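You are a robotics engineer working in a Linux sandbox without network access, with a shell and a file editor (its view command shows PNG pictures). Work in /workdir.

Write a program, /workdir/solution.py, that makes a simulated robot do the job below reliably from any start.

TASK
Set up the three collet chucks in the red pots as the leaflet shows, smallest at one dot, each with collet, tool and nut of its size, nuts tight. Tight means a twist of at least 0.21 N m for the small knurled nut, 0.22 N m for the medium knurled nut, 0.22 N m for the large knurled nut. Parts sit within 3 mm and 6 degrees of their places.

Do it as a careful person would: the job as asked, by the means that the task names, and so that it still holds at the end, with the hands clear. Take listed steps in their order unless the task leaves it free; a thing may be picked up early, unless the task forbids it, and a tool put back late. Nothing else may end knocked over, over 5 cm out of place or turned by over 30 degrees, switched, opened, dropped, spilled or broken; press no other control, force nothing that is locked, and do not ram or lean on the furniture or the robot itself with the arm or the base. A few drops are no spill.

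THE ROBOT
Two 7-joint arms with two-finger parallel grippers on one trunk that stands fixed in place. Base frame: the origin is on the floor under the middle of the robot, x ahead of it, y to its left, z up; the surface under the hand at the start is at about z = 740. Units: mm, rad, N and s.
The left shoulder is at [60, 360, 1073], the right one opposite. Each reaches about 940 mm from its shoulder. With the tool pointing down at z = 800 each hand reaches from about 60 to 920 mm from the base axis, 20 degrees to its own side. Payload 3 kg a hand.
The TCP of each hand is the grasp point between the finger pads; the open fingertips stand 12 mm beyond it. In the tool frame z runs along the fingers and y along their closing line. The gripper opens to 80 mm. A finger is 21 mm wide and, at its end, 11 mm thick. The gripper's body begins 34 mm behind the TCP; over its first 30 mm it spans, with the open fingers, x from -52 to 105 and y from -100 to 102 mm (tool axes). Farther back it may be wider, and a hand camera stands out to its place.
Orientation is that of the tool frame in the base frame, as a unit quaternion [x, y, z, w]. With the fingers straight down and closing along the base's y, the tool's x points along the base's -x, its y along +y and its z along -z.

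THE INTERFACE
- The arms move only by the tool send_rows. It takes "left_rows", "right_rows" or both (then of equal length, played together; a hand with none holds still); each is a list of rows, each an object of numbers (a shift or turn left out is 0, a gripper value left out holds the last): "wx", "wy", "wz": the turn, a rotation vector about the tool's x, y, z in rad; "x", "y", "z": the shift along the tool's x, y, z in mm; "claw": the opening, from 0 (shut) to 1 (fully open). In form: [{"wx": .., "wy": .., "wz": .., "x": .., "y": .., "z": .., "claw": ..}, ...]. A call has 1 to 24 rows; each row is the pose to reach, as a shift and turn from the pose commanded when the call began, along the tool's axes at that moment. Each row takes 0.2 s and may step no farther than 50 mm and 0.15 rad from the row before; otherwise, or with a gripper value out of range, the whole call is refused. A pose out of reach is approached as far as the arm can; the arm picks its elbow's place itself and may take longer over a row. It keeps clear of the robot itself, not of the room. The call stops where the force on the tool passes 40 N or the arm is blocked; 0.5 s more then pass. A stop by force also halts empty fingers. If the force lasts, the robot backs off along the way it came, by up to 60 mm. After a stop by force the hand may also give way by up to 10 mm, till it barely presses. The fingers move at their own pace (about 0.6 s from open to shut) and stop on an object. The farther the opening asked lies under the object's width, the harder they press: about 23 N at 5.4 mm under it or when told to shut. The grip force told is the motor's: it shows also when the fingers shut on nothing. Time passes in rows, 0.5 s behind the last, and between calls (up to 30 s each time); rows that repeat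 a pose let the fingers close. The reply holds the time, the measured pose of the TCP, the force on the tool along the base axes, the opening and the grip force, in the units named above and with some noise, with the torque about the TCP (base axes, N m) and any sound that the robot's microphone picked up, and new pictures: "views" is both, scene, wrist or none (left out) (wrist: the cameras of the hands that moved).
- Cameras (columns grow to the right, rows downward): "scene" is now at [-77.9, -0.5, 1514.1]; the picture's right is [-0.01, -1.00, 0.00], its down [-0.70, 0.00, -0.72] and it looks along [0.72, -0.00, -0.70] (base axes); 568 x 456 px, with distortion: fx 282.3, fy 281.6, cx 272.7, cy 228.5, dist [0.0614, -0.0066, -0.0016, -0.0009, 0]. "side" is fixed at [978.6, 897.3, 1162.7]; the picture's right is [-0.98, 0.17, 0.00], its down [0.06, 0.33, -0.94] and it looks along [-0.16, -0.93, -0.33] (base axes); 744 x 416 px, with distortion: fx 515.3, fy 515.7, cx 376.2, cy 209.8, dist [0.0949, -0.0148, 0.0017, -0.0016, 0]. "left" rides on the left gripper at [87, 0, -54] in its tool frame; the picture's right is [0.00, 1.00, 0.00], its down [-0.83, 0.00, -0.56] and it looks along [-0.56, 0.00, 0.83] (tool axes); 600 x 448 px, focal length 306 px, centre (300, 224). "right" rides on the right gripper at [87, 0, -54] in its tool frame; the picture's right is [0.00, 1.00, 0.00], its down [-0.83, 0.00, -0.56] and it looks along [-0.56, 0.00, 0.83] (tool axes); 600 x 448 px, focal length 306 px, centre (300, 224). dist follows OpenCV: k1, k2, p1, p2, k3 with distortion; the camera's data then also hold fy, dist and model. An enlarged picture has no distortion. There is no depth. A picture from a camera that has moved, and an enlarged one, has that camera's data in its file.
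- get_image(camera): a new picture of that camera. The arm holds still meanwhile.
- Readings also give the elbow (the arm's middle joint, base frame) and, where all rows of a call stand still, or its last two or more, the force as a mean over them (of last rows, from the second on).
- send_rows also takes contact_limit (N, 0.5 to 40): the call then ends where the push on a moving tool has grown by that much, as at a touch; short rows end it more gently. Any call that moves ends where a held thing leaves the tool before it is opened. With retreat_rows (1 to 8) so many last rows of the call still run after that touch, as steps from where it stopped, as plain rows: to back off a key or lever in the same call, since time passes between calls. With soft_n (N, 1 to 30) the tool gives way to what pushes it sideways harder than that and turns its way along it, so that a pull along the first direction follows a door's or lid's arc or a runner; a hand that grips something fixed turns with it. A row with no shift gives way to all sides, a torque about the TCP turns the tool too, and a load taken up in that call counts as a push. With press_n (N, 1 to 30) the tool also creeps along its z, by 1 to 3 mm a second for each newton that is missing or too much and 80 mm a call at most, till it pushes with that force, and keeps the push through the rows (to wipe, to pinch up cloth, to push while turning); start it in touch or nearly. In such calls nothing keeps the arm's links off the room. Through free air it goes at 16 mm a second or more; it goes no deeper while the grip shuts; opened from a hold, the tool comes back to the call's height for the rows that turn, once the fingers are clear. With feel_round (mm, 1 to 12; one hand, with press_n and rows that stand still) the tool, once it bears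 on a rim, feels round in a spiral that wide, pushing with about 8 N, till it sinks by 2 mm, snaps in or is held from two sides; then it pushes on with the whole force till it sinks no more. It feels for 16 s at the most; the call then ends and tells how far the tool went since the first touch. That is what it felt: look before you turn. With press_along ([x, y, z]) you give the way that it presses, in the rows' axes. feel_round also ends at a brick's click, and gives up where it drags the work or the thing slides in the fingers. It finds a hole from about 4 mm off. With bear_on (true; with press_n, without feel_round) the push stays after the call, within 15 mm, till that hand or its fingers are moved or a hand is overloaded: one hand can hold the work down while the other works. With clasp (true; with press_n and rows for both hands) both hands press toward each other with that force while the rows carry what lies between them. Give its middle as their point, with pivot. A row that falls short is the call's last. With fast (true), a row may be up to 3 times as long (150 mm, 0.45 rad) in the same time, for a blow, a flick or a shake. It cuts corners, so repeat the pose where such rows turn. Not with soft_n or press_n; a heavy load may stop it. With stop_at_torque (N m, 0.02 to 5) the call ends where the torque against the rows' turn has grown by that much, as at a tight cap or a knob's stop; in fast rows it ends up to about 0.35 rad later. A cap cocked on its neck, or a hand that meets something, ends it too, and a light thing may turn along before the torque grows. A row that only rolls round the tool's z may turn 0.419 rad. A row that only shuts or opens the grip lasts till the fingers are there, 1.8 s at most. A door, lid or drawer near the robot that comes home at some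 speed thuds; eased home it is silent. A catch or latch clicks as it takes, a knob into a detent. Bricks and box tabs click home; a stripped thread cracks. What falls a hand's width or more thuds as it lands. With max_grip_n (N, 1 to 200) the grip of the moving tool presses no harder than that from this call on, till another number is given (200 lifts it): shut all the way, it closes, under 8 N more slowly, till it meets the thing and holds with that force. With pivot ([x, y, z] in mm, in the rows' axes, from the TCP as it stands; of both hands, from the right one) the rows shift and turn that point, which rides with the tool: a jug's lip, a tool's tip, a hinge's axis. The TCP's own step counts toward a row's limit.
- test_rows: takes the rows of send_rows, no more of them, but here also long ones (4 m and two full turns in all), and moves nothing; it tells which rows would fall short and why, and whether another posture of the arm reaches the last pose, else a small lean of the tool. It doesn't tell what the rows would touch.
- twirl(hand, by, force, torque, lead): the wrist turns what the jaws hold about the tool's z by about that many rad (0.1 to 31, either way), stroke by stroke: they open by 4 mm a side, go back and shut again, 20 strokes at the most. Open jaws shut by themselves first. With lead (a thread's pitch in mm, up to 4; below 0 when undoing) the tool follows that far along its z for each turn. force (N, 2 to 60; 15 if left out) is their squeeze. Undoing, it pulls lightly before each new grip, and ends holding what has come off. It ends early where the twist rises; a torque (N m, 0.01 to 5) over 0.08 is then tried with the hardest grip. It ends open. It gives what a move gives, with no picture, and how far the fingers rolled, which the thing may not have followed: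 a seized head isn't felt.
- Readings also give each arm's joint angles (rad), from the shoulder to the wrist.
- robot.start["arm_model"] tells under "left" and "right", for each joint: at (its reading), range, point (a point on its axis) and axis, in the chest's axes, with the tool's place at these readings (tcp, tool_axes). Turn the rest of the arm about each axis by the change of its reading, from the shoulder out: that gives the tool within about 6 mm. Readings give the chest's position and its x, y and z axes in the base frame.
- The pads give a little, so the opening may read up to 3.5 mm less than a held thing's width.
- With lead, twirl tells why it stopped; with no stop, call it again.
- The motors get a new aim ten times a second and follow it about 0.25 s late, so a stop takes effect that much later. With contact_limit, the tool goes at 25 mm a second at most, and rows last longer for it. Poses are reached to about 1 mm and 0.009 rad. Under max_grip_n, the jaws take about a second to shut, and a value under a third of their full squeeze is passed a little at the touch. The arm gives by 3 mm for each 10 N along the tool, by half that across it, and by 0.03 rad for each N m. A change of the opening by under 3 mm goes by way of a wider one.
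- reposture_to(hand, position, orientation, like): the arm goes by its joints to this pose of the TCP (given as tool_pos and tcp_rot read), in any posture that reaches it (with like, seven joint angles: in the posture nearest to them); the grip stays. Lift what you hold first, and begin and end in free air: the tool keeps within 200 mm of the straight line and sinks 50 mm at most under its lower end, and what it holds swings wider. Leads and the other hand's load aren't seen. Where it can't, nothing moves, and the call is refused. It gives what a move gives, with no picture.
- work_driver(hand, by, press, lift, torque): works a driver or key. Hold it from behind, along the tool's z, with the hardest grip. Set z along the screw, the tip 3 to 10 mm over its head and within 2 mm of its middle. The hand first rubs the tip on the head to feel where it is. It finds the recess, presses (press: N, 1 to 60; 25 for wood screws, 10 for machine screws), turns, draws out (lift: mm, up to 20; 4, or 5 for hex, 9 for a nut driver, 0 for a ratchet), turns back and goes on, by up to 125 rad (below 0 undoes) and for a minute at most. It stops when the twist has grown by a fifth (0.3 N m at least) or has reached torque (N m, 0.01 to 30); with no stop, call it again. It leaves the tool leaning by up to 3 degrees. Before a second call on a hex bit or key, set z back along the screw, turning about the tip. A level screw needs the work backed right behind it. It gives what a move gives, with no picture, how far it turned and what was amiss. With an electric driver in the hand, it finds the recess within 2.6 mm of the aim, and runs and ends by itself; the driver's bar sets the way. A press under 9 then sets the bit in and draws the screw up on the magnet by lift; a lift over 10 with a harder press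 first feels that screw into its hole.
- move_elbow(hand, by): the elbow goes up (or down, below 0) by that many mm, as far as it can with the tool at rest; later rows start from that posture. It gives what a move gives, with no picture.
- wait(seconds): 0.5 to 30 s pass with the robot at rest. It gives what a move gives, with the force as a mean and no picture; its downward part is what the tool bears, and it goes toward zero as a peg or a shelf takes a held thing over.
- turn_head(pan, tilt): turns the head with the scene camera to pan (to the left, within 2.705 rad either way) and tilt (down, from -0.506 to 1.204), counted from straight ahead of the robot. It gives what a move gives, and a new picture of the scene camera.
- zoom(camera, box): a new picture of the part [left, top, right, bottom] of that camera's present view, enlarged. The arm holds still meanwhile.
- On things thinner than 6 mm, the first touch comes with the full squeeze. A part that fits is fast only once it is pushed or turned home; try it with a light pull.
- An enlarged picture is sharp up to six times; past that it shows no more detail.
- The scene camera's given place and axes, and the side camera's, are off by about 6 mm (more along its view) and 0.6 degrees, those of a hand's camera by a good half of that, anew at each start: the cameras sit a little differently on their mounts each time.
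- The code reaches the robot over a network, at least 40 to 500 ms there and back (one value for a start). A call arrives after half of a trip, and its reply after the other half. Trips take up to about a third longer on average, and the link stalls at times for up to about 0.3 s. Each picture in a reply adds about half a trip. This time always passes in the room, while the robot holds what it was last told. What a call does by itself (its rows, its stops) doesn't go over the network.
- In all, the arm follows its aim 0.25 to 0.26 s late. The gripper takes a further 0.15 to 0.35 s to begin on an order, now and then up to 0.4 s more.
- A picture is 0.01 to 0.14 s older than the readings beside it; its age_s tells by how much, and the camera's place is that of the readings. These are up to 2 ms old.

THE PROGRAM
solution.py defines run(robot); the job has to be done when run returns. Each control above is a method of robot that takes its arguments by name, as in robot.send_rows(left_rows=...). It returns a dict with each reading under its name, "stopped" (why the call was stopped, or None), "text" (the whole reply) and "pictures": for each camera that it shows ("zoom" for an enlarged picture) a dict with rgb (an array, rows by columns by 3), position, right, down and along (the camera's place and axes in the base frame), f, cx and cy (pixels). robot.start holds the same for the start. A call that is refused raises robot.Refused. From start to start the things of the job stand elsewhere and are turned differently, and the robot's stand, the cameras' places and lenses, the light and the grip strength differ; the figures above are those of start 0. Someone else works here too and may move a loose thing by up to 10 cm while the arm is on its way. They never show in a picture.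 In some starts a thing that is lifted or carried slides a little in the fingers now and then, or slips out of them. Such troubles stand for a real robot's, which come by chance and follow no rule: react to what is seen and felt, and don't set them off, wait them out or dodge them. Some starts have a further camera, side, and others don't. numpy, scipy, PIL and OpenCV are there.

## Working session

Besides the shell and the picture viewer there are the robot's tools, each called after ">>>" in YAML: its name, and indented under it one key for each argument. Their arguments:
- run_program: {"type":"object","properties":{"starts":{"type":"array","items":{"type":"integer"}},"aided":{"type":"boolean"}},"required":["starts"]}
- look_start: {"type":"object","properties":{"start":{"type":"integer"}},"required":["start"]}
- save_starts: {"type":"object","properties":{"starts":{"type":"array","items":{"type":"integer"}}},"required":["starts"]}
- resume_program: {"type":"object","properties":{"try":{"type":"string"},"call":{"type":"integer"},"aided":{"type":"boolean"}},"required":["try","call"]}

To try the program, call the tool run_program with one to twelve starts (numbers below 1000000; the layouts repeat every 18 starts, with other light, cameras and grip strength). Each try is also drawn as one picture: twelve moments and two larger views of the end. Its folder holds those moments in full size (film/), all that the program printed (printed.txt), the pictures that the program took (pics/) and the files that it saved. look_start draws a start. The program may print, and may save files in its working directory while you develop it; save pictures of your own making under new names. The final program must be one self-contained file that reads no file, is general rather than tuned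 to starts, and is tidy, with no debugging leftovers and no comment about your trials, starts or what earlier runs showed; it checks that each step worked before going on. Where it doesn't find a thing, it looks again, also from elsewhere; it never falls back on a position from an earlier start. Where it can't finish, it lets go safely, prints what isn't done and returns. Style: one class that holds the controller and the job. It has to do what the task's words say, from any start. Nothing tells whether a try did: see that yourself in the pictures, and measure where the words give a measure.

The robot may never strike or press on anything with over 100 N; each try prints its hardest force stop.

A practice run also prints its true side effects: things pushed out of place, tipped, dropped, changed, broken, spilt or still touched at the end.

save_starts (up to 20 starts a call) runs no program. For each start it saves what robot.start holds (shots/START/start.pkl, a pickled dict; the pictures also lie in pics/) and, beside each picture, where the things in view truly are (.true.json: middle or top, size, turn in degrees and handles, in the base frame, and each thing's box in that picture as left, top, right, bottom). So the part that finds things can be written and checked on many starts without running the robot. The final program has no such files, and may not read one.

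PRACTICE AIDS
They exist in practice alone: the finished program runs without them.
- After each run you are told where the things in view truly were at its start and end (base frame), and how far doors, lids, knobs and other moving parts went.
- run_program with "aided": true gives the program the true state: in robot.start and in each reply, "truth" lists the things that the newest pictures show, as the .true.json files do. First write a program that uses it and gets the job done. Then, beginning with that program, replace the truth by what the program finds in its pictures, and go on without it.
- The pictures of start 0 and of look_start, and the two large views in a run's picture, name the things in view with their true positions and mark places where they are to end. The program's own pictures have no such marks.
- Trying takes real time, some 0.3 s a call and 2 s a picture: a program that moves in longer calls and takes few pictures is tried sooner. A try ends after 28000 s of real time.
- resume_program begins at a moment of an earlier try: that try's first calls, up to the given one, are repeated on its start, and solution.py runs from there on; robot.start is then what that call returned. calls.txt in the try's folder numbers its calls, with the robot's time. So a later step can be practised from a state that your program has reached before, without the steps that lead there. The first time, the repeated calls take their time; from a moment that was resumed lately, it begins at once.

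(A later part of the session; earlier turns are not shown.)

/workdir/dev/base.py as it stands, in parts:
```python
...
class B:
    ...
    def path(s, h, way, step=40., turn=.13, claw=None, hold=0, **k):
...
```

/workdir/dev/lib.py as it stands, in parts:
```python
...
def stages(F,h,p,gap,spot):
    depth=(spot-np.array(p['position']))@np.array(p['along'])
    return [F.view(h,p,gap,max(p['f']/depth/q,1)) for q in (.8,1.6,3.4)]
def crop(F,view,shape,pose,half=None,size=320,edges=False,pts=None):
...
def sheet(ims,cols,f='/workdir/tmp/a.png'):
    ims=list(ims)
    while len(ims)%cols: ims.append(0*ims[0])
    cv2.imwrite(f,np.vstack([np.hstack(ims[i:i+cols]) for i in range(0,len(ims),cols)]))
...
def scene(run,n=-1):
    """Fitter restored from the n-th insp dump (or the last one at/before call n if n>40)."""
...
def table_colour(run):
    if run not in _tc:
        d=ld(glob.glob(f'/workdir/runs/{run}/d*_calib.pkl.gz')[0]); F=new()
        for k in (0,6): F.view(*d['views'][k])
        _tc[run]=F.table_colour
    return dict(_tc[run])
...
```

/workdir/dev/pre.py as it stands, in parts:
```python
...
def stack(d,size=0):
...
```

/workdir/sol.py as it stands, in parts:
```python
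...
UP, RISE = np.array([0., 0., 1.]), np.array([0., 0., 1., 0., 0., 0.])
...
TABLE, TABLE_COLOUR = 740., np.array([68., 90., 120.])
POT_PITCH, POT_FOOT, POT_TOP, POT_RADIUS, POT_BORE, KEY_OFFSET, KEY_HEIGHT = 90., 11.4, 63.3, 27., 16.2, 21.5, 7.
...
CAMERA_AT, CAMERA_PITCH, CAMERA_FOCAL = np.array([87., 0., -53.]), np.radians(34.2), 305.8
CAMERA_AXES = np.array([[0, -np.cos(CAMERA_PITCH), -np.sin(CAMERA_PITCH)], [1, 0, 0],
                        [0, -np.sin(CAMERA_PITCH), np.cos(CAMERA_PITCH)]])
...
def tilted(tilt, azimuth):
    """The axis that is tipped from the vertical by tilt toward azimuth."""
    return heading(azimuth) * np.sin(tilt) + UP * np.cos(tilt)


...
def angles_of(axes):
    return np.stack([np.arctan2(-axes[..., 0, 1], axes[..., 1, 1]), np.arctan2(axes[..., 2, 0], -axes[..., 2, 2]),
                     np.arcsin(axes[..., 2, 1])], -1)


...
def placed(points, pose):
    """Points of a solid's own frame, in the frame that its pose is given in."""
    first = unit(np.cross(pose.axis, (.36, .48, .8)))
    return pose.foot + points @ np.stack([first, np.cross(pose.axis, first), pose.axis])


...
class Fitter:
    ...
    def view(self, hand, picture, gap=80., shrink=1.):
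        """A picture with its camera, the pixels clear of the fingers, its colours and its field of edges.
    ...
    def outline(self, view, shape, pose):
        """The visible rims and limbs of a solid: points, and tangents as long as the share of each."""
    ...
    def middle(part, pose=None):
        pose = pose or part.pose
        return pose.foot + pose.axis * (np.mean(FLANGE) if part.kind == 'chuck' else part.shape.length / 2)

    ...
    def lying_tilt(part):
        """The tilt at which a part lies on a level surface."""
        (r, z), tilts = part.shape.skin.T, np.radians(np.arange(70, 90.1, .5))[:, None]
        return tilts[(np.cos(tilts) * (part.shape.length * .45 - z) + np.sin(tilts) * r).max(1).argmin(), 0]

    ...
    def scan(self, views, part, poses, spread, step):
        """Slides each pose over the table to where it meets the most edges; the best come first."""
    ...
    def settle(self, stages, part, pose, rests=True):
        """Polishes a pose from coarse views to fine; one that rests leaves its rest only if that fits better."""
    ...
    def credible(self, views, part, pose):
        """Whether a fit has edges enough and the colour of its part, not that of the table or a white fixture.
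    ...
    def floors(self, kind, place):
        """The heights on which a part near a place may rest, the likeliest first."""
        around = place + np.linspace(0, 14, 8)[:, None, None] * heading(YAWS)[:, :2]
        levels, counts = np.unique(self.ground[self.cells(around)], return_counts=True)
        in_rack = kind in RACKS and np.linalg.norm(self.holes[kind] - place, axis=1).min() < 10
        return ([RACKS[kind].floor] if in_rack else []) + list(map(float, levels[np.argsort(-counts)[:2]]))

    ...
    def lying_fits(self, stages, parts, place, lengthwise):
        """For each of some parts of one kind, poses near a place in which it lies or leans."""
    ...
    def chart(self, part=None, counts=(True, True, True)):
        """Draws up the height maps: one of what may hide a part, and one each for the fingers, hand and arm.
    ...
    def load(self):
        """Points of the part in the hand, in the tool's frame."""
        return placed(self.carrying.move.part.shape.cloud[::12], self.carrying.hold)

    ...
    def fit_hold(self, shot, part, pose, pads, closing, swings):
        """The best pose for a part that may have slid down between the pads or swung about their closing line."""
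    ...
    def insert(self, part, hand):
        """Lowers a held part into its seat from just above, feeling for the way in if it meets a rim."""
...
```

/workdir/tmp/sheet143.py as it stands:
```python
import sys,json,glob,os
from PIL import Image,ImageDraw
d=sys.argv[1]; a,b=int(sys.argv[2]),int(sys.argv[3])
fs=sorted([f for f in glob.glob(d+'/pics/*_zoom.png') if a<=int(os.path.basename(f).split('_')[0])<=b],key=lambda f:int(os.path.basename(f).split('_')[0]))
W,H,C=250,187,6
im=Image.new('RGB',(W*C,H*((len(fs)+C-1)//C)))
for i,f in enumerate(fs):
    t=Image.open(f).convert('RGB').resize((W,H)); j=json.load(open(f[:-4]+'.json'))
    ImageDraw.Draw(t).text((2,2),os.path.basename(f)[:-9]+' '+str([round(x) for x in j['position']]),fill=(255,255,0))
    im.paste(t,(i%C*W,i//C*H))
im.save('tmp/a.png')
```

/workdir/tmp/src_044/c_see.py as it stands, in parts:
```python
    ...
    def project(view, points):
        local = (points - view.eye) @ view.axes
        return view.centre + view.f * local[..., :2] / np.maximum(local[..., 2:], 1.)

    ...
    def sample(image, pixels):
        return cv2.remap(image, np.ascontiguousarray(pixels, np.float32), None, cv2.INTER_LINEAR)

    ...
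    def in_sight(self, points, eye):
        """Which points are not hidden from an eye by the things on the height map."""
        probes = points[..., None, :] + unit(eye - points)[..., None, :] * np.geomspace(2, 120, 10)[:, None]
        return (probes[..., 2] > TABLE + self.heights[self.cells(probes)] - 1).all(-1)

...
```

```bash
cd /workdir; cut -c1-210 runs/046_start143/printed.txt | grep -v '^ *$'; ls runs/046_start143/*.gz | wc -l
```

```text
[105 156s] dots [520.04 139.78 520.02  49.89 519.99 -40.02]
[105 156s] spots chuck (360,120)618 (352,114)161 (634,178)-768 (360,426)-204 (962,24)-51 (962,-2)-55 (510,298)-361 (594,298)-306 (426,298)-342 (520,140)0 | true [[359.0, 119.0, 791.0], [634.0, 183.0, 762.0], [3
[116 171s] insp chuck [360. 120. 798.] 0:0.40/124 cpu 0.7
[126 185s] insp chuck [634. 178. 798.] 0:0.37/86 1:0.38/95 2:0.28/44 cpu 3.3
[137 202s] insp chuck [360. 426. 798.] 0:0.32/63 1:0.34/79 2:0.39/112 cpu 3.1
[137 202s]  = small chuck [359. 118. 791.] t0 m0.40 E[-0.3 -0.6  0.2] tt0 sl 151/151
[137 202s]  = medium chuck [634. 183. 762.] t74 m0.38 E[-0.2  0.3  0.2] tt74
[137 202s]  = large chuck [363. 416. 762.] t74 m0.39 E[-0.3 -0.4  0.2] tt74
[139 209s] PLAN small chuck right (0, 5, 5) [358.86 118.59 828.24   0.8    0.09  -0.  ] [520.12 140.05 842.24   1.31   0.09   0.  ] 38 38 cost 1.0 cpu 1.6
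[148 224s]  took 21.8 32.9 N
[151 228s]  hold [359. 118. 882.] t0 m0.00 E[ 0.4  0.2 -0.2] tt0 | seen [360. 118. 882.] t1 m0.48 E[0.7 0.4 0.1] tt0
[155 232s]  hold [520. 139. 874.] t0 m0.00 E[ 0.4 -0.6  0.3] tt0 | seen [520. 139. 874.] t0 m0.48 E[ 0.3 -0.5 -0.4] tt0
[161 240s]  let go [519.8  140.6  842.6    1.31   0.09   0.  ]
[173 256s]  = small chuck [520. 140. 805.] t0 m0.41 E[-0.5  0.2  0.2] tt0 sl 179/0
[176 271s] PLAN medium chuck left (1, 105, None) [635.09 178.15 766.91   1.69   0.53   0.13] [ 362.   -101.65  766.94   -1.57    0.53    0.  ] 58 62 cost 14.5 cpu 6.0
[185 288s]  took 45.4 33.1 N
[188 292s]  hold [633. 182. 852.] t75 m0.00 E[-0.4  0.8  1.4] tt72 | seen [633. 182. 851.] t72 m0.51 E[-0.4  0.6 -0.3] tt72
[189 292s] REPLAN medium chuck left (1, 100, None) [634.1  176.   857.     1.69   0.53   0.14] [363.21 -99.3  767.07   0.52   0.45   0.  ] 58 62 cost 10.1 cpu 7.0
[193 306s]  hold [368. -97. 804.] t75 m0.00 E[ 0.2 -0.4 -0.3] tt74 | seen [368. -97. 803.] t74 m0.54 E[ 0.1 -0.2 -0.6] tt74
[195 310s]  let go [361.8  -98.6  768.6    0.52   0.48  -0.  ]
[209 327s]  = medium chuck [367. -95. 762.] t74 m0.44 E[-0.5  0.4  0.2] tt74
[210 327s] TEST left hand would fall short: row 5 (row 5: the arm would meet the other arm; short by 14.0 mm and 0.0
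[211 327s] PLAN medium chuck left (0, -30, None) [ 336.12 -111.54  773.57   -2.63    0.78    0.  ] [521.43  50.7  848.81  -2.62  -0.52   0.  ] 41 41 cost 5.6 cpu 1.7
[219 342s]  took 24.8 33.1 N
[222 346s]  hold [367. -94. 853.] t74 m0.00 E[0.5 0.4 0.1] tt74 | seen [366. -94. 852.] t74 m0.42 E[ 0.4  0.3 -1.2] tt74
[226 351s]  hold [521.  50. 879.] t0 m0.00 E[ 0.6 -0.1  0.1] tt1 | seen [519.  49. 879.] t1 m0.35 E[-0.6 -0.6 -0. ] tt1
[229 354s]  hold [520.  49. 879.] t0 m0.00 E[-0.6 -0.7 -0.3] tt0 | seen [520.  49. 879.] t0 m0.38 E[-0.6 -0.8 -0.4] tt0
[232 360s]  let go [522.8   50.4  849.    -2.62  -0.51  -0.  ]
[245 376s]  = medium chuck [522.  50. 812.] t0 m0.38 E[ 0.5  0.2 -0.5] tt0 sl 146/146
[246 376s] PLAN medium chuck left (0, 5, 11) [521.65  49.73 849.5   -0.86   0.09   0.  ] [520.29  49.81 842.24  -0.26   0.09   0.  ] 41 41 cost 0.6 cpu 1.1
[254 389s]  took 24.8 33.0 N
[258 394s]  let go [521.3   49.5  841.7   -0.26   0.08  -0.  ]
[271 410s]  = medium chuck [520.  50. 805.] t0 m0.44 E[-0.6 -0.2 -0.3] tt0 sl 1/0
[272 410s] PLAN large chuck left (0, 40, None) [349.44 447.29 773.93  -1.17  -0.6    0.  ] [519.99 -42.11 848.49  -1.57   0.7    0.  ] 48 48 cost 6.1 cpu 1.3
[280 425s]  took 31.9 32.8 N
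[283 429s]  hold [364. 416. 853.] t74 m0.00 E[0.4 0.2 0.2] tt74 | seen [364. 416. 853.] t74 m0.36 E[0.2 0.3 0.2] tt74
[288 436s]  hold [520. -40. 879.] t0 m0.00 E[-0.  -0.9  0.2] tt0 | seen [520. -39. 879.] t0 m0.43 E[ 0.1 -0.4 -0.1] tt0
[292 443s]  let go [520.1  -42.3  848.9   -1.58   0.69  -0.  ]
[304 458s]  = large chuck [520. -40. 812.] t0 m0.43 E[-0.4 -0.4 -1. ] tt0 sl 43/43
[305 458s] PLAN large chuck left (0, 0, 0) [519.57 -40.44 849.06   0.75  -0.     0.  ] [519.99 -40.02 842.25  -0.    -0.     0.  ] 48 48 cost 0.4 cpu 1.3
[313 470s]  took 32.0 33.0 N
[317 475s]  let go [519.4  -40.5  843.1   -0.01   0.    -0.  ]
[330 490s]  = large chuck [520. -40. 805.] t0 m0.41 E[-0.3 -0.3 -0.1] tt0 sl -1/0
Not done: small collet, medium collet, large collet, small tool, medium tool, large tool, small nut, medium nut, large nut
END 408 MB 333 498.1 +++---------
19
```

```bash
cd /workdir; export OMP_NUM_THREADS=1 OPENBLAS_NUM_THREADS=1; sed -n 1,110p src/c_see.py; cat > tmp/t143.py <<'E'
import sys; sys.path.insert(0,'/workdir/dev')
from lib import *
import json
from PIL import Image
F,d=scene('046_start143',-1); F.table_colour=table_colour('046_start143'); print(F.table_colour)
def pic(n):
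    f=f'/workdir/runs/045_start143/pics/{n}_zoom'; j=json.load(open(f+'.json')); j['rgb']=np.array(Image.open(f+'.png').convert('RGB'))
    ax=np.stack([j[k] for k in ('right','down','along')],1); j['position']=np.array(j['position'])+ax@(np.array([0,0,1.])@CAMERA_AXES)
    return j
part=F.parts['chuck',2]; part.pose=None; F.chart(part)
ims=[]
for pair in ((589,595),(668,676),(682,688)):
    spot=np.array([362,425,762.])
    st=list(zip(*[stages(F,'left',pic(n),80,spot) for n in pair]))
    fits=F.lying_fits(st,[part],spot[:2],None)[0]
    b=max(fits,key=lambda p:p.merit)
    points,colours=placed(part.shape.cloud[::3]*(.8,.8,1),b),np.zeros((1,4))
    for v in st[0]:
        seen=F.sample(np.dstack([v.tone,v.bare]),F.project(v,points)[None])[0]; colours=np.vstack([colours,seen[F.in_sight(points,v.eye)]]); print('  ',np.median(seen,0),seen[:,3].mean())
    print(pair,F.middle(part,b),b.axis,b.match,b.merit,np.median(colours,0),colours[:,3].mean(),F.credible(st[0],part,b))
E
timeout 200 python3 tmp/t143.py
```

```text
    # ---------------------------------------------------------------- pictures and outlines

    def view(self, hand, picture, gap=80., shrink=1.):
        """A picture with its camera, the pixels clear of the fingers, its colours and its field of edges.

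        Colours are judged against the blue of the table, which also outlines shiny parts better than their shading.
        """
        rgb = cv2.resize(np.ascontiguousarray(picture['rgb']), None, fx=1 / shrink, fy=1 / shrink,
                         interpolation=cv2.INTER_AREA)
        axes = Rotation.from_matrix(np.stack([picture[k] for k in ('right', 'down', 'along')], 1)).as_matrix()
        view = Record(hand=hand, rgb=rgb, told_axes=axes, told_eye=np.array(picture['position'], float),
                      f=picture['f'] / shrink, centre=np.array([picture['cx'], picture['cy']]) / shrink - .5)
        x, y = np.meshgrid(*[(np.arange(n) - c) / view.f for n, c in zip(rgb.shape[1::-1], view.centre)])
        view.clear = ((y < .26) | (abs(x) < gap / 235 - .012)).astype(np.float32)
        smooth = cv2.GaussianBlur(rgb.astype(np.float32), (0, 0), .7)
        blue = (smooth[..., 2] > 1.35 * smooth[..., 0]) & (smooth[..., 2] > 35)
        if blue.mean() > .15:
            self.table_colour[hand] = np.median(smooth[blue], 0)
        view.tone = smooth * np.float32(TABLE_COLOUR / self.table_colour[hand])
        view.bare = np.clip((view.tone[..., 2] / (view.tone[..., 0] + 12) - 1.15) / .2, 0, 1)
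        shading = self.edge_field(smooth, (.025 * cv2.blur(smooth.mean(2), (5, 5))) ** 2 + .5)
        border = self.edge_field(cv2.GaussianBlur(view.bare, (0, 0), .7), .02)
        stronger = np.linalg.norm(border, axis=2) > np.linalg.norm(shading, axis=2)
        view.edges = np.dstack([np.where(stronger[..., None], border, shading), np.ones_like(view.clear)])
        view.edges *= view.clear[..., None]
        self.remount([view], self.mount)
        return view

    @staticmethod
    def edge_field(image, faint):
        """Edges as vectors at twice their normal's angle, of length near one where they stand out."""
        gx, gy = (np.atleast_3d(cv2.Sobel(image, -1, *order, scale=.125)) for order in ((1, 0), (0, 1)))
        field = np.dstack([(gx * gx - gy * gy).mean(2), 2 * (gx * gy).mean(2)])
        strength = np.linalg.norm(field, axis=2)
        return field / (cv2.dilate(strength, np.ones((5, 5), np.uint8)) + 6 * np.median(strength) + faint)[..., None]

    def remount(self, views, mount):
        """Corrects the told camera poses by the shift and turn of each hand's camera on its mount."""
        self.mount = mount
        for view in views:
            view.eye = view.told_eye + view.told_axes @ mount[view.hand][:3]
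            view.axes = view.told_axes @ turn(mount[view.hand][3:])

    @staticmethod
    def project(view, points):
        local = (points - view.eye) @ view.axes
        return view.centre + view.f * local[..., :2] / np.maximum(local[..., 2:], 1.)

    @staticmethod
    def sample(image, pixels):
        return cv2.remap(image, np.ascontiguousarray(pixels, np.float32), None, cv2.INTER_LINEAR)

    @staticmethod
    def unhidden(shape, points, eye):
        """Which points on the solid the eye sees, all in the solid's own frame."""
        probes = points[:, None] + unit(eye - points)[:, None] * np.geomspace(.8, shape.length, 16)[:, None]
        rows = np.clip(probes[..., 2] * 4 + 4.5, 0, shape.inside.shape[0] - 1).astype(int)
        columns = np.minimum(np.hypot(probes[..., 0], probes[..., 1]) * 4 + .5, shape.inside.shape[1] - 1)
        return ~shape.inside[rows, columns.astype(int)].any(1)

    def outline(self, view, shape, pose):
        """The visible rims and limbs of a solid: points, and tangents as long as the share of each."""
        sight = view.eye - pose.foot
        rise = sight @ pose.axis
        toward = unit(sight - rise * pose.axis + 1e-6)
        frame, away = np.stack([toward, np.cross(pose.axis, toward), pose.axis]), sight @ toward
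        r, z, angle, share = shape.rings.T
        c, s = np.cos(angle), np.sin(angle)
        points, tangents = [np.c_[r * c, r * s, z]], [np.c_[-s, c, 0 * c] * share[:, None]]
        r, z, slope, side, share = shape.limbs.T
        c = (r + (rise - z) * slope) / max(away, 1e-3)
        s, exists = side * np.sqrt(np.maximum(1 - c * c, 0)), abs(c) < 1
        points = np.vstack(points + [np.c_[r * c, r * s, z][exists]])
        tangents = np.vstack(tangents + [(np.c_[slope * c, slope * s, 1 + 0 * c] * share[:, None])[exists]])
        seen = self.unhidden(shape, points, np.array([away, 0, rise]))
        points, tangents = pose.foot + points[seen] @ frame, tangents[seen] @ frame
        seen = self.in_sight(points, view.eye)
        return points[seen], tangents[seen]

    def in_sight(self, points, eye):
        """Which points are not hidden from an eye by the things on the height map."""
        probes = points[..., None, :] + unit(eye - points)[..., None, :] * np.geomspace(2, 120, 10)[:, None]
        return (probes[..., 2] > TABLE + self.heights[self.cells(probes)] - 1).all(-1)

    def trace(self, view, points, tangents):
        """Pixels, normals and lengths (in mm across the line of sight) of a drawn outline."""
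        pixels = self.project(view, points)
        along = self.project(view, points + .1 * tangents) - pixels
        sight = unit(points - view.eye)
        return pixels, unit(along)[:, ::-1] * (1, -1), np.linalg.norm(np.cross(tangents, sight), axis=1)

    def support(self, views, draw, shifts=np.zeros((1, 3))):
        """For each shift of an outline: the length of it that lies on edges, and the length in view."""
        found, total = np.zeros(len(shifts)), np.full(len(shifts), 1e-6)
        for view in views:
            points, tangents = draw(view)
            if len(points):
                pixels, normal, length = self.trace(view, points, tangents)
                middle = points.mean(0)
                moved = self.project(view, middle + shifts) - self.project(view, middle)
                field = self.sample(view.edges, pixels + moved[:, None])
                doubled = np.c_[normal[:, 0] ** 2 - normal[:, 1] ** 2, 2 * normal[:, 0] * normal[:, 1]]
                found += field[..., 0] @ (doubled[:, 0] * length) + field[..., 1] @ (doubled[:, 1] * length)
                total += field[..., 2] @ length
        return found, total

    def misfits(self, view, points, tangents, reach):
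        """Distances in pixels to the nearest edges, their change per mm of motion, and their weights."""
        pixels, normal, length = self.trace(view, points, tangents)
        steps = np.arange(-np.ceil(2 * reach + 1), np.ceil(2 * reach + 1) + 1)
{'left': array([ 53.69,  73.78, 104.67], dtype=float32), 'right': array([ 59.21,  81.3 , 116.47], dtype=float32)}
   [68.41 75.44 82.54  0.  ] 0.08781492
   [92.73 96.92 96.63  0.  ] 0.010662356
(589, 595) [358.88 430.86 762.46] [-0.39  0.89  0.24] 0.15672928336882708 -26.07956788398296 [79.49 84.86 90.77  0.  ] 0.04922930240740079 False
   [72.05 76.83 79.13  0.  ] 0.008806037
   [77.07 81.62 84.13  0.  ] 0.023251014
(668, 676) [358.42 431.97 764.14] [-0.36  0.89  0.27] 0.17958463565507976 -12.838244471002227 [74.92 79.37 82.48  0.  ] 0.016025486588195494 False
   [72.9  78.98 88.59  0.  ] 0.04052307
   [68.9  76.38 88.15  0.  ] 0.10852508
(682, 688) [357.65 431.5  762.14] [-0.25  0.95  0.2 ] 0.16661415135293073 -20.542647973601476 [71.2  77.86 88.39  0.  ] 0.07450993747615375 False
```

```bash
cd /workdir; export OMP_NUM_THREADS=1 OPENBLAS_NUM_THREADS=1; cat >> tmp/t143.py <<'E'
    ims+=[crop(F,v,part.shape,b,size=380) for v in st[2]]
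sheet(ims,3)
import glob
dd=ld('/workdir/runs/046_start143/d0137_insp.pkl.gz')
for s in dd['shots']: print(s[0],s[1]['position'],s[1]['f'],s[1]['cx'],s[1]['cy'])
for f in sorted(glob.glob('/workdir/runs/046_start143/pics/1[45]*zoom.json')): print(f[-14:],open(f).read()[:60])
E
timeout 200 python3 tmp/t143.py | tail -8
```

```text
   [68.9  76.38 88.15  0.  ] 0.10852508
(682, 688) [357.65 431.5  762.14] [-0.25  0.95  0.2 ] 0.16661415135293073 -20.542647973601476 [71.2  77.86 88.39  0.  ] 0.07450993747615375 False
left [478.22 458.19 942.72] 536.6 298.2 305.6
left [314.96 437.98 982.37] 511.2 300.8 374.4
/140_zoom.json {"position": [404.9, 131.2, 982.0], "right": [0.2576, -0.966
/146_zoom.json {"position": [602.7, 295.6, 944.2], "right": [0.9656, 0.2602
/152_zoom.json {"position": [679.4, 165.1, 982.9], "right": [-0.2618, -0.96
/158_zoom.json {"position": [478.2, 457.4, 942.8], "right": [0.2596, -0.965
```

View /workdir/tmp/a.png

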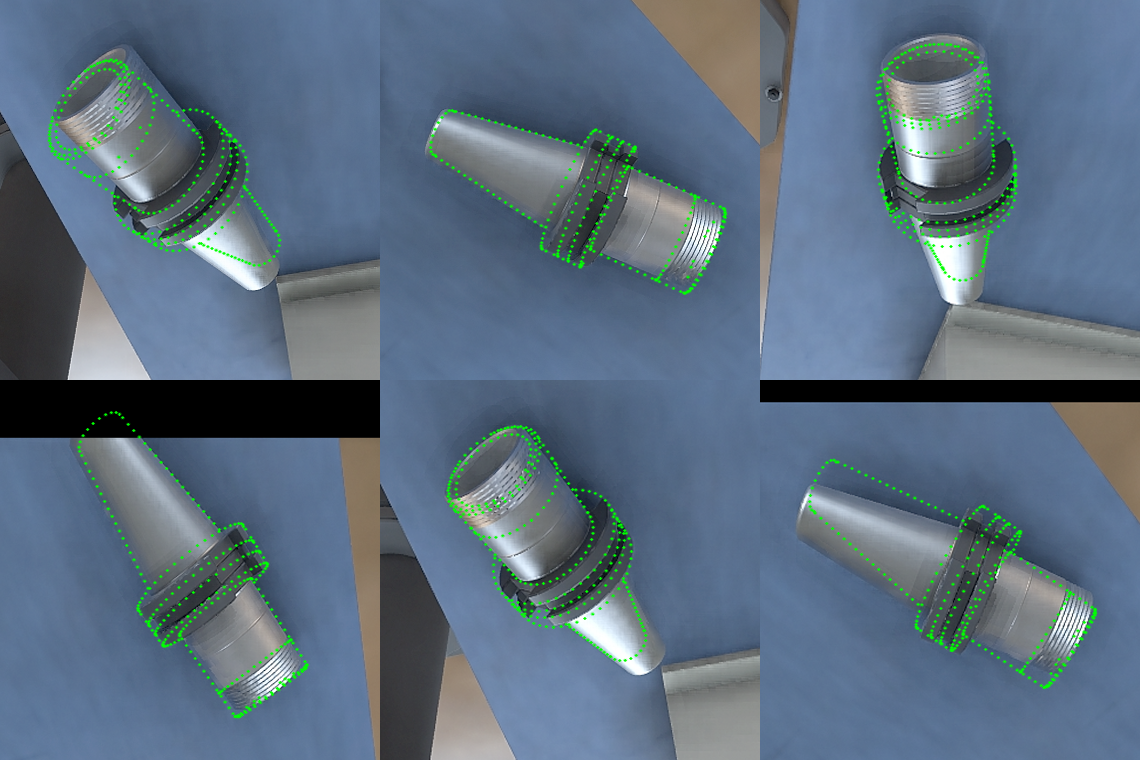

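```bash
cd /workdir; export OMP_NUM_THREADS=1 OPENBLAS_NUM_THREADS=1; cat > tmp/t143b.py <<'E'
import sys; sys.path.insert(0,'/workdir/dev')
from lib import *
import json
from PIL import Image
F,d=scene('046_start143',-1); F.table_colour=table_colour('046_start143'); print(F.mount)
def pic(n,run='045'):
    f=f'/workdir/runs/{run}_start143/pics/{n}_zoom'; j=json.load(open(f+'.json')); j['rgb']=np.array(Image.open(f+'.png').convert('RGB'))
    ax=np.stack([j[k] for k in ('right','down','along')],1); j['position']=np.array(j['position'])+ax@(np.array([0,0,1.])@CAMERA_AXES)
    return j
for p in F.parts.values(): p.pose=None
F.chart()
ims=[]
def drawpots(n,hand):
    j=pic(n); v=F.view(hand,j); im=np.ascontiguousarray(v.rgb[...,::-1]).copy()
    for c in F.pots:
        P=F.outline(v,F.pot_shape,Record(foot=np.r_[c,TABLE+POT_FOOT],axis=UP))[0]
        for q in F.project(v,P): cv2.circle(im,(int(q[0]*8),int(q[1]*8)),9,(0,255,0),-1,cv2.LINE_AA,3)
    cv2.putText(im,f'{n} {hand}',(5,20),0,.7,(0,255,255),2)
    return cv2.resize(im,(450,336))
for n in sys.argv[1:]: ims.append(drawpots(n[:-1],{'l':'left','r':'right'}[n[-1]]))
sheet(ims,3)
E
timeout 200 python3 tmp/t143b.py 105l 221l 413l 513l 534l 540l 558l 601l 608l
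```

```text
{'left': array([-3.75,  1.14, -2.28,  0.  ,  0.  , -0.  ]), 'right': array([ 1.15,  1.75,  1.53, -0.  ,  0.  , -0.  ])}
```

View /workdir/tmp/a.png

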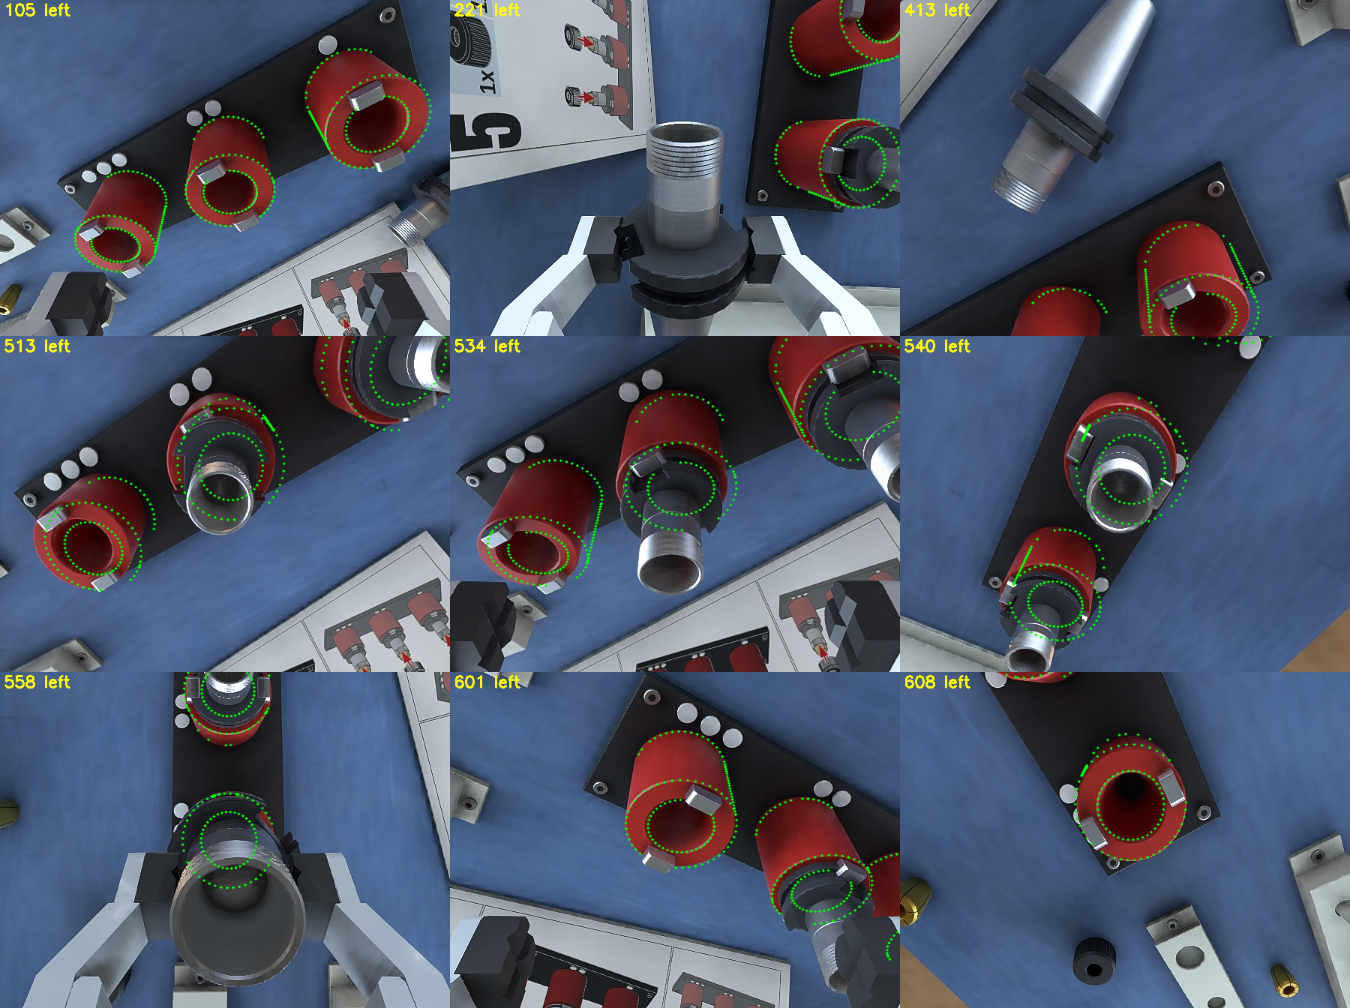

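```bash
cd /workdir; export OMP_NUM_THREADS=1 OPENBLAS_NUM_THREADS=1; cat > tmp/t143c.py <<'E'
exec(open('/workdir/tmp/t143.py').read().split('ims=[]')[0])
ims=[]
spot=np.array([361,427,763.])
print(F.floors('chuck',spot[:2]), np.degrees(F.lying_tilt(part)))
for pair in ((589,595),(668,676),(682,688)):
    st=list(zip(*[stages(F,'left',pic(n),80,spot) for n in pair]))
    poses=[]
    for t in range(60,112,3):
        for a in range(90,135,3):
            ax=tilted(np.radians(t),np.radians(a)); poses.append(Record(foot=spot-ax*51.2,axis=ax))
    best=F.scan(st[0],part,poses,3,1)[:5]
    fits=[F.settle(st,part,p,False) for p in best]
    b=max(fits,key=lambda p:p.merit)
    print(pair,b.foot+b.axis*51.2,np.degrees([np.arccos(b.axis[2]),np.arctan2(b.axis[1],b.axis[0])]),b.match,b.merit)
    ims+=[crop(F,v,part.shape,b,size=330) for v in st[2]]
sheet(ims,3)
E
timeout 300 python3 tmp/t143c.py
```

```text
{'left': array([ 53.69,  73.78, 104.67], dtype=float32), 'right': array([ 59.21,  81.3 , 116.47], dtype=float32)}
[0.0] 74.5
(589, 595) [361.38 424.08 762.01] [ 89.98 111.42] 0.3919568483424287 108.86483581509688
(668, 676) [361.24 424.27 762.02] [ 89.43 111.5 ] 0.38572526875842056 107.05556722163021
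(682, 688) [361.61 424.25 763.  ] [ 90.   111.71] 0.35219204708896457 87.5406206093331
```

View /workdir/tmp/a.png

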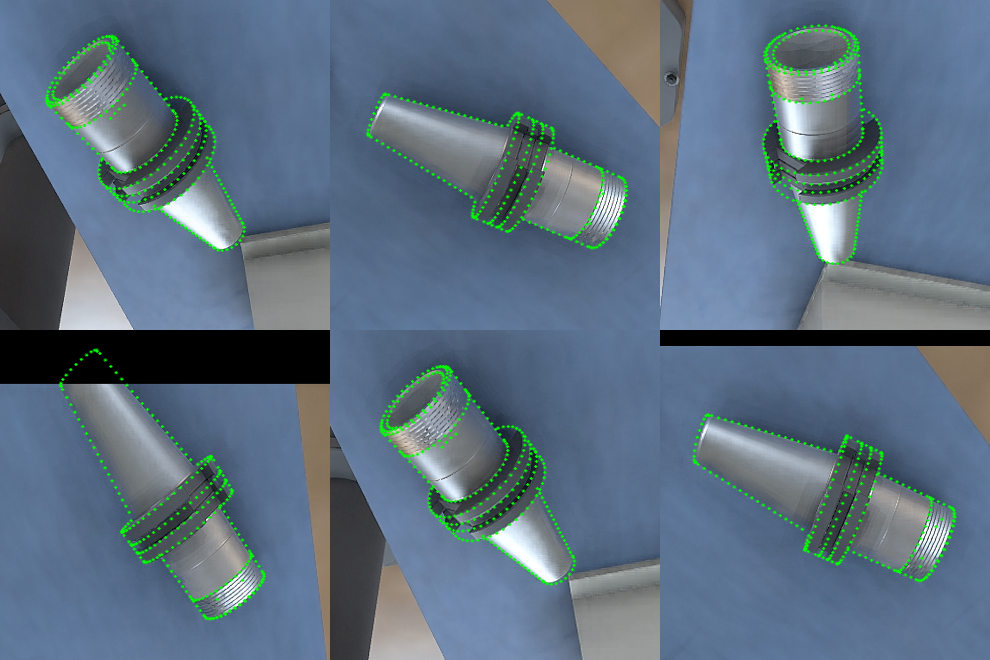

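```bash
cd /workdir; export OMP_NUM_THREADS=1 OPENBLAS_NUM_THREADS=1; cat > tmp/t143d.py <<'E'
exec(open('/workdir/tmp/t143.py').read().split('ims=[]')[0])
ims=[]
def toolof(j):
    ax=np.stack([j[k] for k in ('right','down','along')],1); A=ax@CAMERA_AXES.T
    A=Rotation.from_matrix(A).as_matrix()
    return j['position']-A@CAMERA_AT,A
h=ld('/workdir/runs/046_start143/d0283_hold.pkl.gz'); pl,ax=h['tool']; p=h['fits'][0]; hold=Record(foot=(p.foot-pl)@ax,axis=p.axis@ax); print('hold',hold,pl,np.degrees(angles_of(ax)))
F.heights[:]=0
for n in (554,558,561,569,577):
    j=pic(n); pl,ax=toolof(j); print(n,pl,np.degrees(angles_of(ax)))
    pose=Record(foot=pl+ax@hold.foot,axis=ax@hold.axis)
    shot=stages(F,'left',j,32,pose.foot+pose.axis*51)
    pads=pose.foot+pose.axis*85
    for sw in (np.radians(np.arange(-8,9,2)),np.radians(np.arange(-64,65,2))):
        s=F.fit_hold(shot,part,pose,pads,ax[:,1],sw)
        print('   ',s.foot,s.axis,round(s.match,3),'in hand',(s.foot+s.axis*85-pl)@ax,np.degrees(np.arctan2((s.axis@ax)[0],-(s.axis@ax)[2])).round(1))
        ims.append(crop(F,shot[2],part.shape,s,half=45,size=300))
sheet(ims[::2]+ims[1::2],5)
E
timeout 300 python3 tmp/t143d.py; sed -n 478,524p runs/045_start143/calls.txt | tr '\n' ';'
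```

```text
{'left': array([ 53.69,  73.78, 104.67], dtype=float32), 'right': array([ 59.21,  81.3 , 116.47], dtype=float32)}
hold namespace(foot=array([-54.53,   0.07,  67.89]), axis=array([ 0.64, -0.  , -0.77])) [351.1 447.7 864.2] [-67.1  -34.58   0.05]
554 [349.34 446.05 863.76] [-67.57 -34.38  -0.09]
    [381.06 369.03 838.4 ] [-0.37  0.89  0.27] 0.343 in hand [ 0.33 -0.15  2.95] 40.1
    [381.06 369.03 838.4 ] [-0.37  0.89  0.27] 0.343 in hand [ 0.33 -0.15  2.95] 40.1
558 [520.65 -42.13 913.06] [-90.43  40.65  -0.19]
    [520.3  -28.84 825.68] [ 0.   -0.13  0.99] 0.358 in hand [-0.18 -0.27  3.89] 33.3
    [520.3  -28.84 825.68] [ 0.   -0.13  0.99] 0.358 in hand [-0.18 -0.27  3.89] 33.3
561 [519.46 -46.6  912.31] [-89.84  42.31  -0.01]
    [519.26 -30.67 825.33] [-0.   -0.16  0.99] 0.369 in hand [-0.19 -0.27  3.93] 33.2
    [519.26 -30.67 825.33] [-0.   -0.16  0.99] 0.369 in hand [-0.19 -0.27  3.93] 33.2
569 [519.69 -46.09 911.46] [-90.36  42.6   -0.02]
    [519.6  -38.26 825.73] [-0.   -0.03  1.  ] 0.301 in hand [ 3.1  -0.22  3.92] 40.7
    [519.6  -38.26 825.73] [-0.   -0.03  1.  ] 0.301 in hand [ 3.1  -0.22  3.92] 40.7
577 [519.05 -47.63 913.3 ] [-90.1   42.11   0.17]
    [519.14 -32.22 825.92] [-0.   -0.16  0.99] 0.317 in hand [-0.69 -0.32  3.99] 33.1
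    [519.14 -32.22 825.92] [-0.   -0.16  0.99] 0.317 in hand [-0.69 -0.32  3.99] 33.1
478 902.8 s send_rows;479 903.1 s test_rows;480 904.7 s send_rows;481 905.6 s send_rows;482 906.8 s wait;483 907.0 s zoom;484 907.4 s test_rows;485 910.5 s send_rows;486 913.7 s send_rows;487 914.6 s send_rows;488 915.8 s wait;489 916.0 s zoom;490 923.4 s send_rows;491 923.5 s test_rows;492 926.9 s send_rows;493 928.6 s move_elbow;494 929.7 s send_rows;495 930.9 s wait;496 931.0 s zoom;497 932.6 s send_rows;498 934.9 s send_rows;499 935.7 s send_rows;500 937.5 s send_rows;501 939.9 s send_rows;502 941.1 s wait;503 941.3 s zoom;504 945.3 s send_rows;505 946.1 s send_rows;506 947.3 s wait;507 947.5 s zoom;508 948.7 s send_rows;509 949.9 s wait;510 950.0 s zoom;511 951.2 s send_rows;512 952.1 s send_rows;513 953.0 s send_rows;514 954.8 s send_rows;515 956.1 s send_rows;516 957.2 s wait;517 957.4 s zoom;518 958.5 s send_rows;519 959.4 s send_rows;520 960.2 s send_rows;521 961.1 s send_rows;522 962.8 s send_rows;523 964.1 s send_rows;524 965.3 s wait;
```

View /workdir/tmp/a.png

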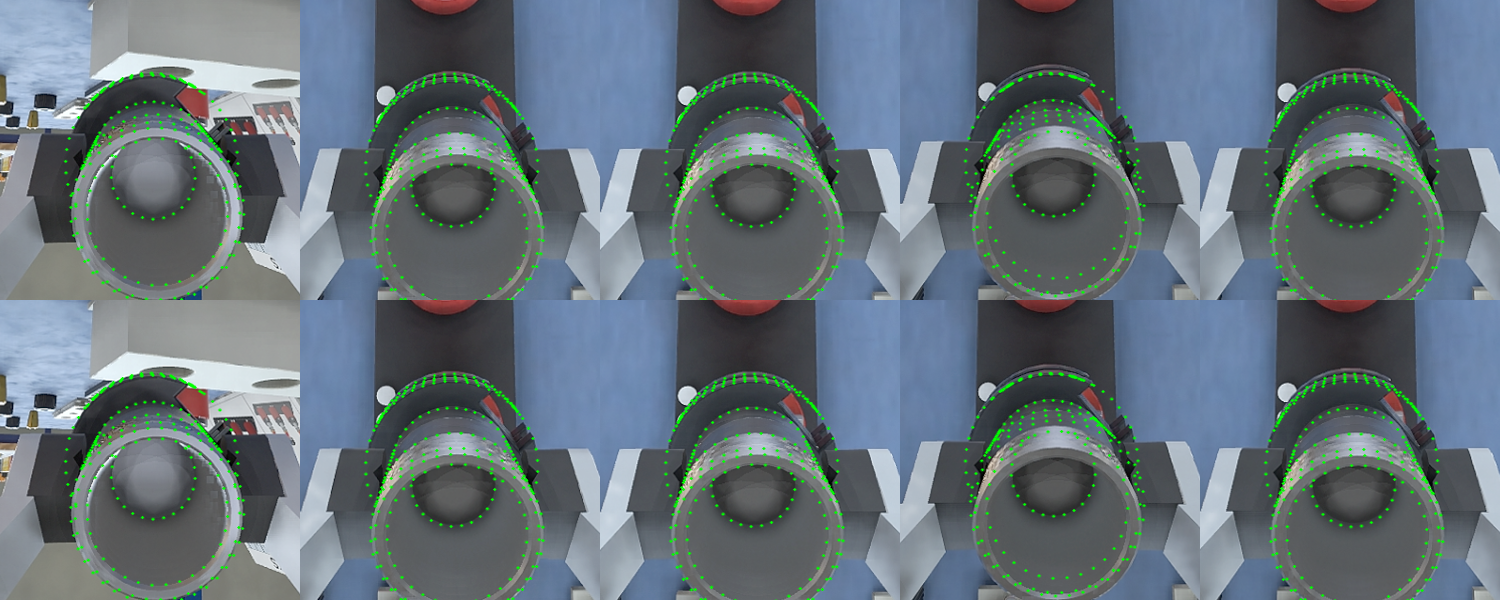

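```bash
cd /workdir; python3 tmp/sheet143.py runs/045_start143 1218 1273
```

```text
(no output)
```

View /workdir/tmp/a.png

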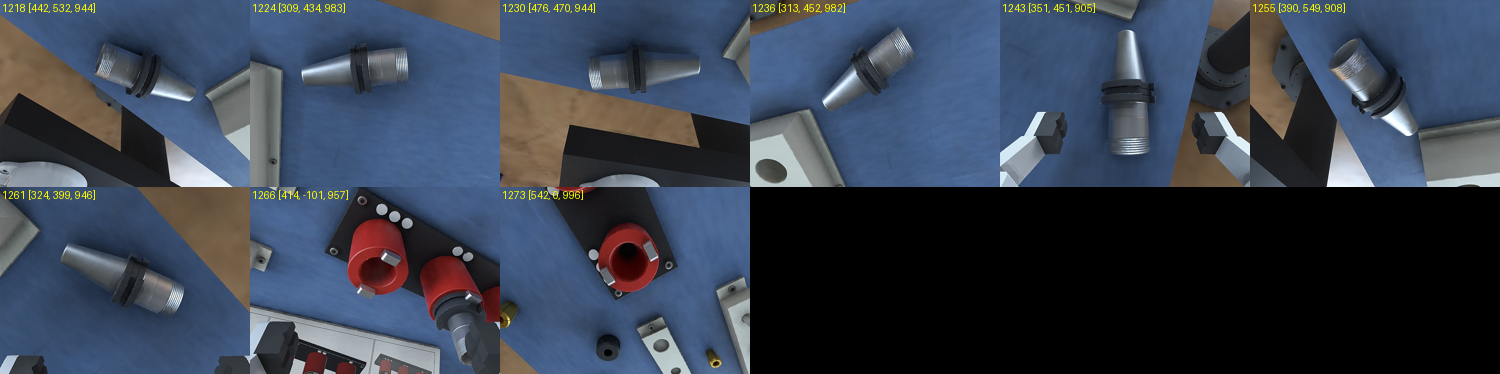

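```bash
cd /workdir; sed -n 1160,1205p runs/045_start143/calls.txt | tr '\n' ';'; ls -d runs/*/ | awk -F/ '{print $2}' | while read r; do n=$(ls runs/$r | grep -c _hold); [ $n -gt 0 ] && echo -n "$r:$n "; done; df -h /workdir | tail -1
```

```text
1160 1950.9 s test_rows;1161 1954.3 s send_rows;1162 1958.0 s send_rows;1163 1958.9 s send_rows;1164 1960.1 s wait;1165 1960.2 s zoom;1166 1960.6 s test_rows;1167 1963.7 s send_rows;1168 1966.8 s send_rows;1169 1967.7 s send_rows;1170 1968.9 s wait;1171 1969.0 s zoom;1172 1977.8 s test_rows;1173 1980.8 s send_rows;1174 1983.9 s send_rows;1175 1985.1 s send_rows;1176 1986.2 s wait;1177 1986.4 s zoom;1178 1988.0 s send_rows;1179 1990.2 s send_rows;1180 1991.1 s send_rows;1181 1992.8 s send_rows;1182 1995.0 s send_rows;1183 1996.5 s send_rows;1184 1996.7 s test_rows;1185 2001.6 s send_rows;1186 2005.9 s send_rows;1187 2006.8 s send_rows;1188 2007.9 s wait;1189 2008.1 s zoom;1190 2008.5 s test_rows;1191 2011.6 s send_rows;1192 2014.9 s send_rows;1193 2015.8 s send_rows;1194 2016.9 s wait;1195 2017.1 s zoom;1196 2019.0 s test_rows;1197 2022.7 s send_rows;1198 2023.5 s send_rows;1199 2024.7 s wait;1200 2024.9 s zoom;1201 2025.2 s test_rows;1202 2028.4 s send_rows;1203 2031.6 s send_rows;1204 2033.0 s move_elbow;1205 2033.8 s send_rows;012_start1:3 012_start3:3 012_start9:4 018_start1:12 018_start3:3 019_start0:5 019_start10:12 019_start11:5 019_start13:2 019_start17:2 019_start2:12 019_start3:12 019_start5:12 019_start6:5 019_start7:12 019_start8:5 019_start9:15 020_start8:4 021_start10:4 021_start3:1 023_start10:3 023_start8:4 024_start13:4 024_start2:4 025_start0:16 025_start12:16 025_start13:17 025_start17:18 025_start4:16 025_start8:17 026_start10:18 026_start14:13 026_start15:11 026_start16:12 026_start2:7 026_start7:15 027_start1:30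 027_start11:13 027_start14:17 027_start3:16 027_start6:15 027_start9:24 028_start19:15 028_start21:15 028_start23:15 028_start24:18 028_start27:15 028_start29:15 029_start38:15 029_start41:15 029_start43:16 029_start46:15 029_start50:16 029_start52:16 033_start41:2 033_start43:1 034_start54:16 034_start59:15 034_start60:19 034_start61:17 034_start62:16 034_start65:15 034_start67:19 034_start71:20 036_start0:15 036_start10:5 036_start6:18 036_start73:15 036_start74:15 036_start75:17 036_start76:15 036_start86:15 036_start87:18 036_start88:15 036_start9:11 037_start10:17 037_start59:16 037_start61:15 037_start73:15 037_start75:17 037_start84:14 037_start87:22 037_start9:18 038_start10:16 038_start14:13 038_start43:12 038_start6:13 038_start61:12 038_start75:14 038_start84:24 038_start9:14 039_start14:2 039_start2:3 039_start4:2 039_start43:1 039_start6:1 039_start9:4 040_start15:1 040_start16:2 040_start5:3 040_start8:1 040_start9:3 041_start20:16 041_start22:15 041_start25:14 041_start26:16 041_start28:13 041_start30:12 042_start31:8 042_start32:6 042_start33:9 042_start34:7 043_start35:13 043_start36:16 043_start37:9 043_start39:15 046_start143:9 /dev/vda        252G   16G   66G  20% /
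```

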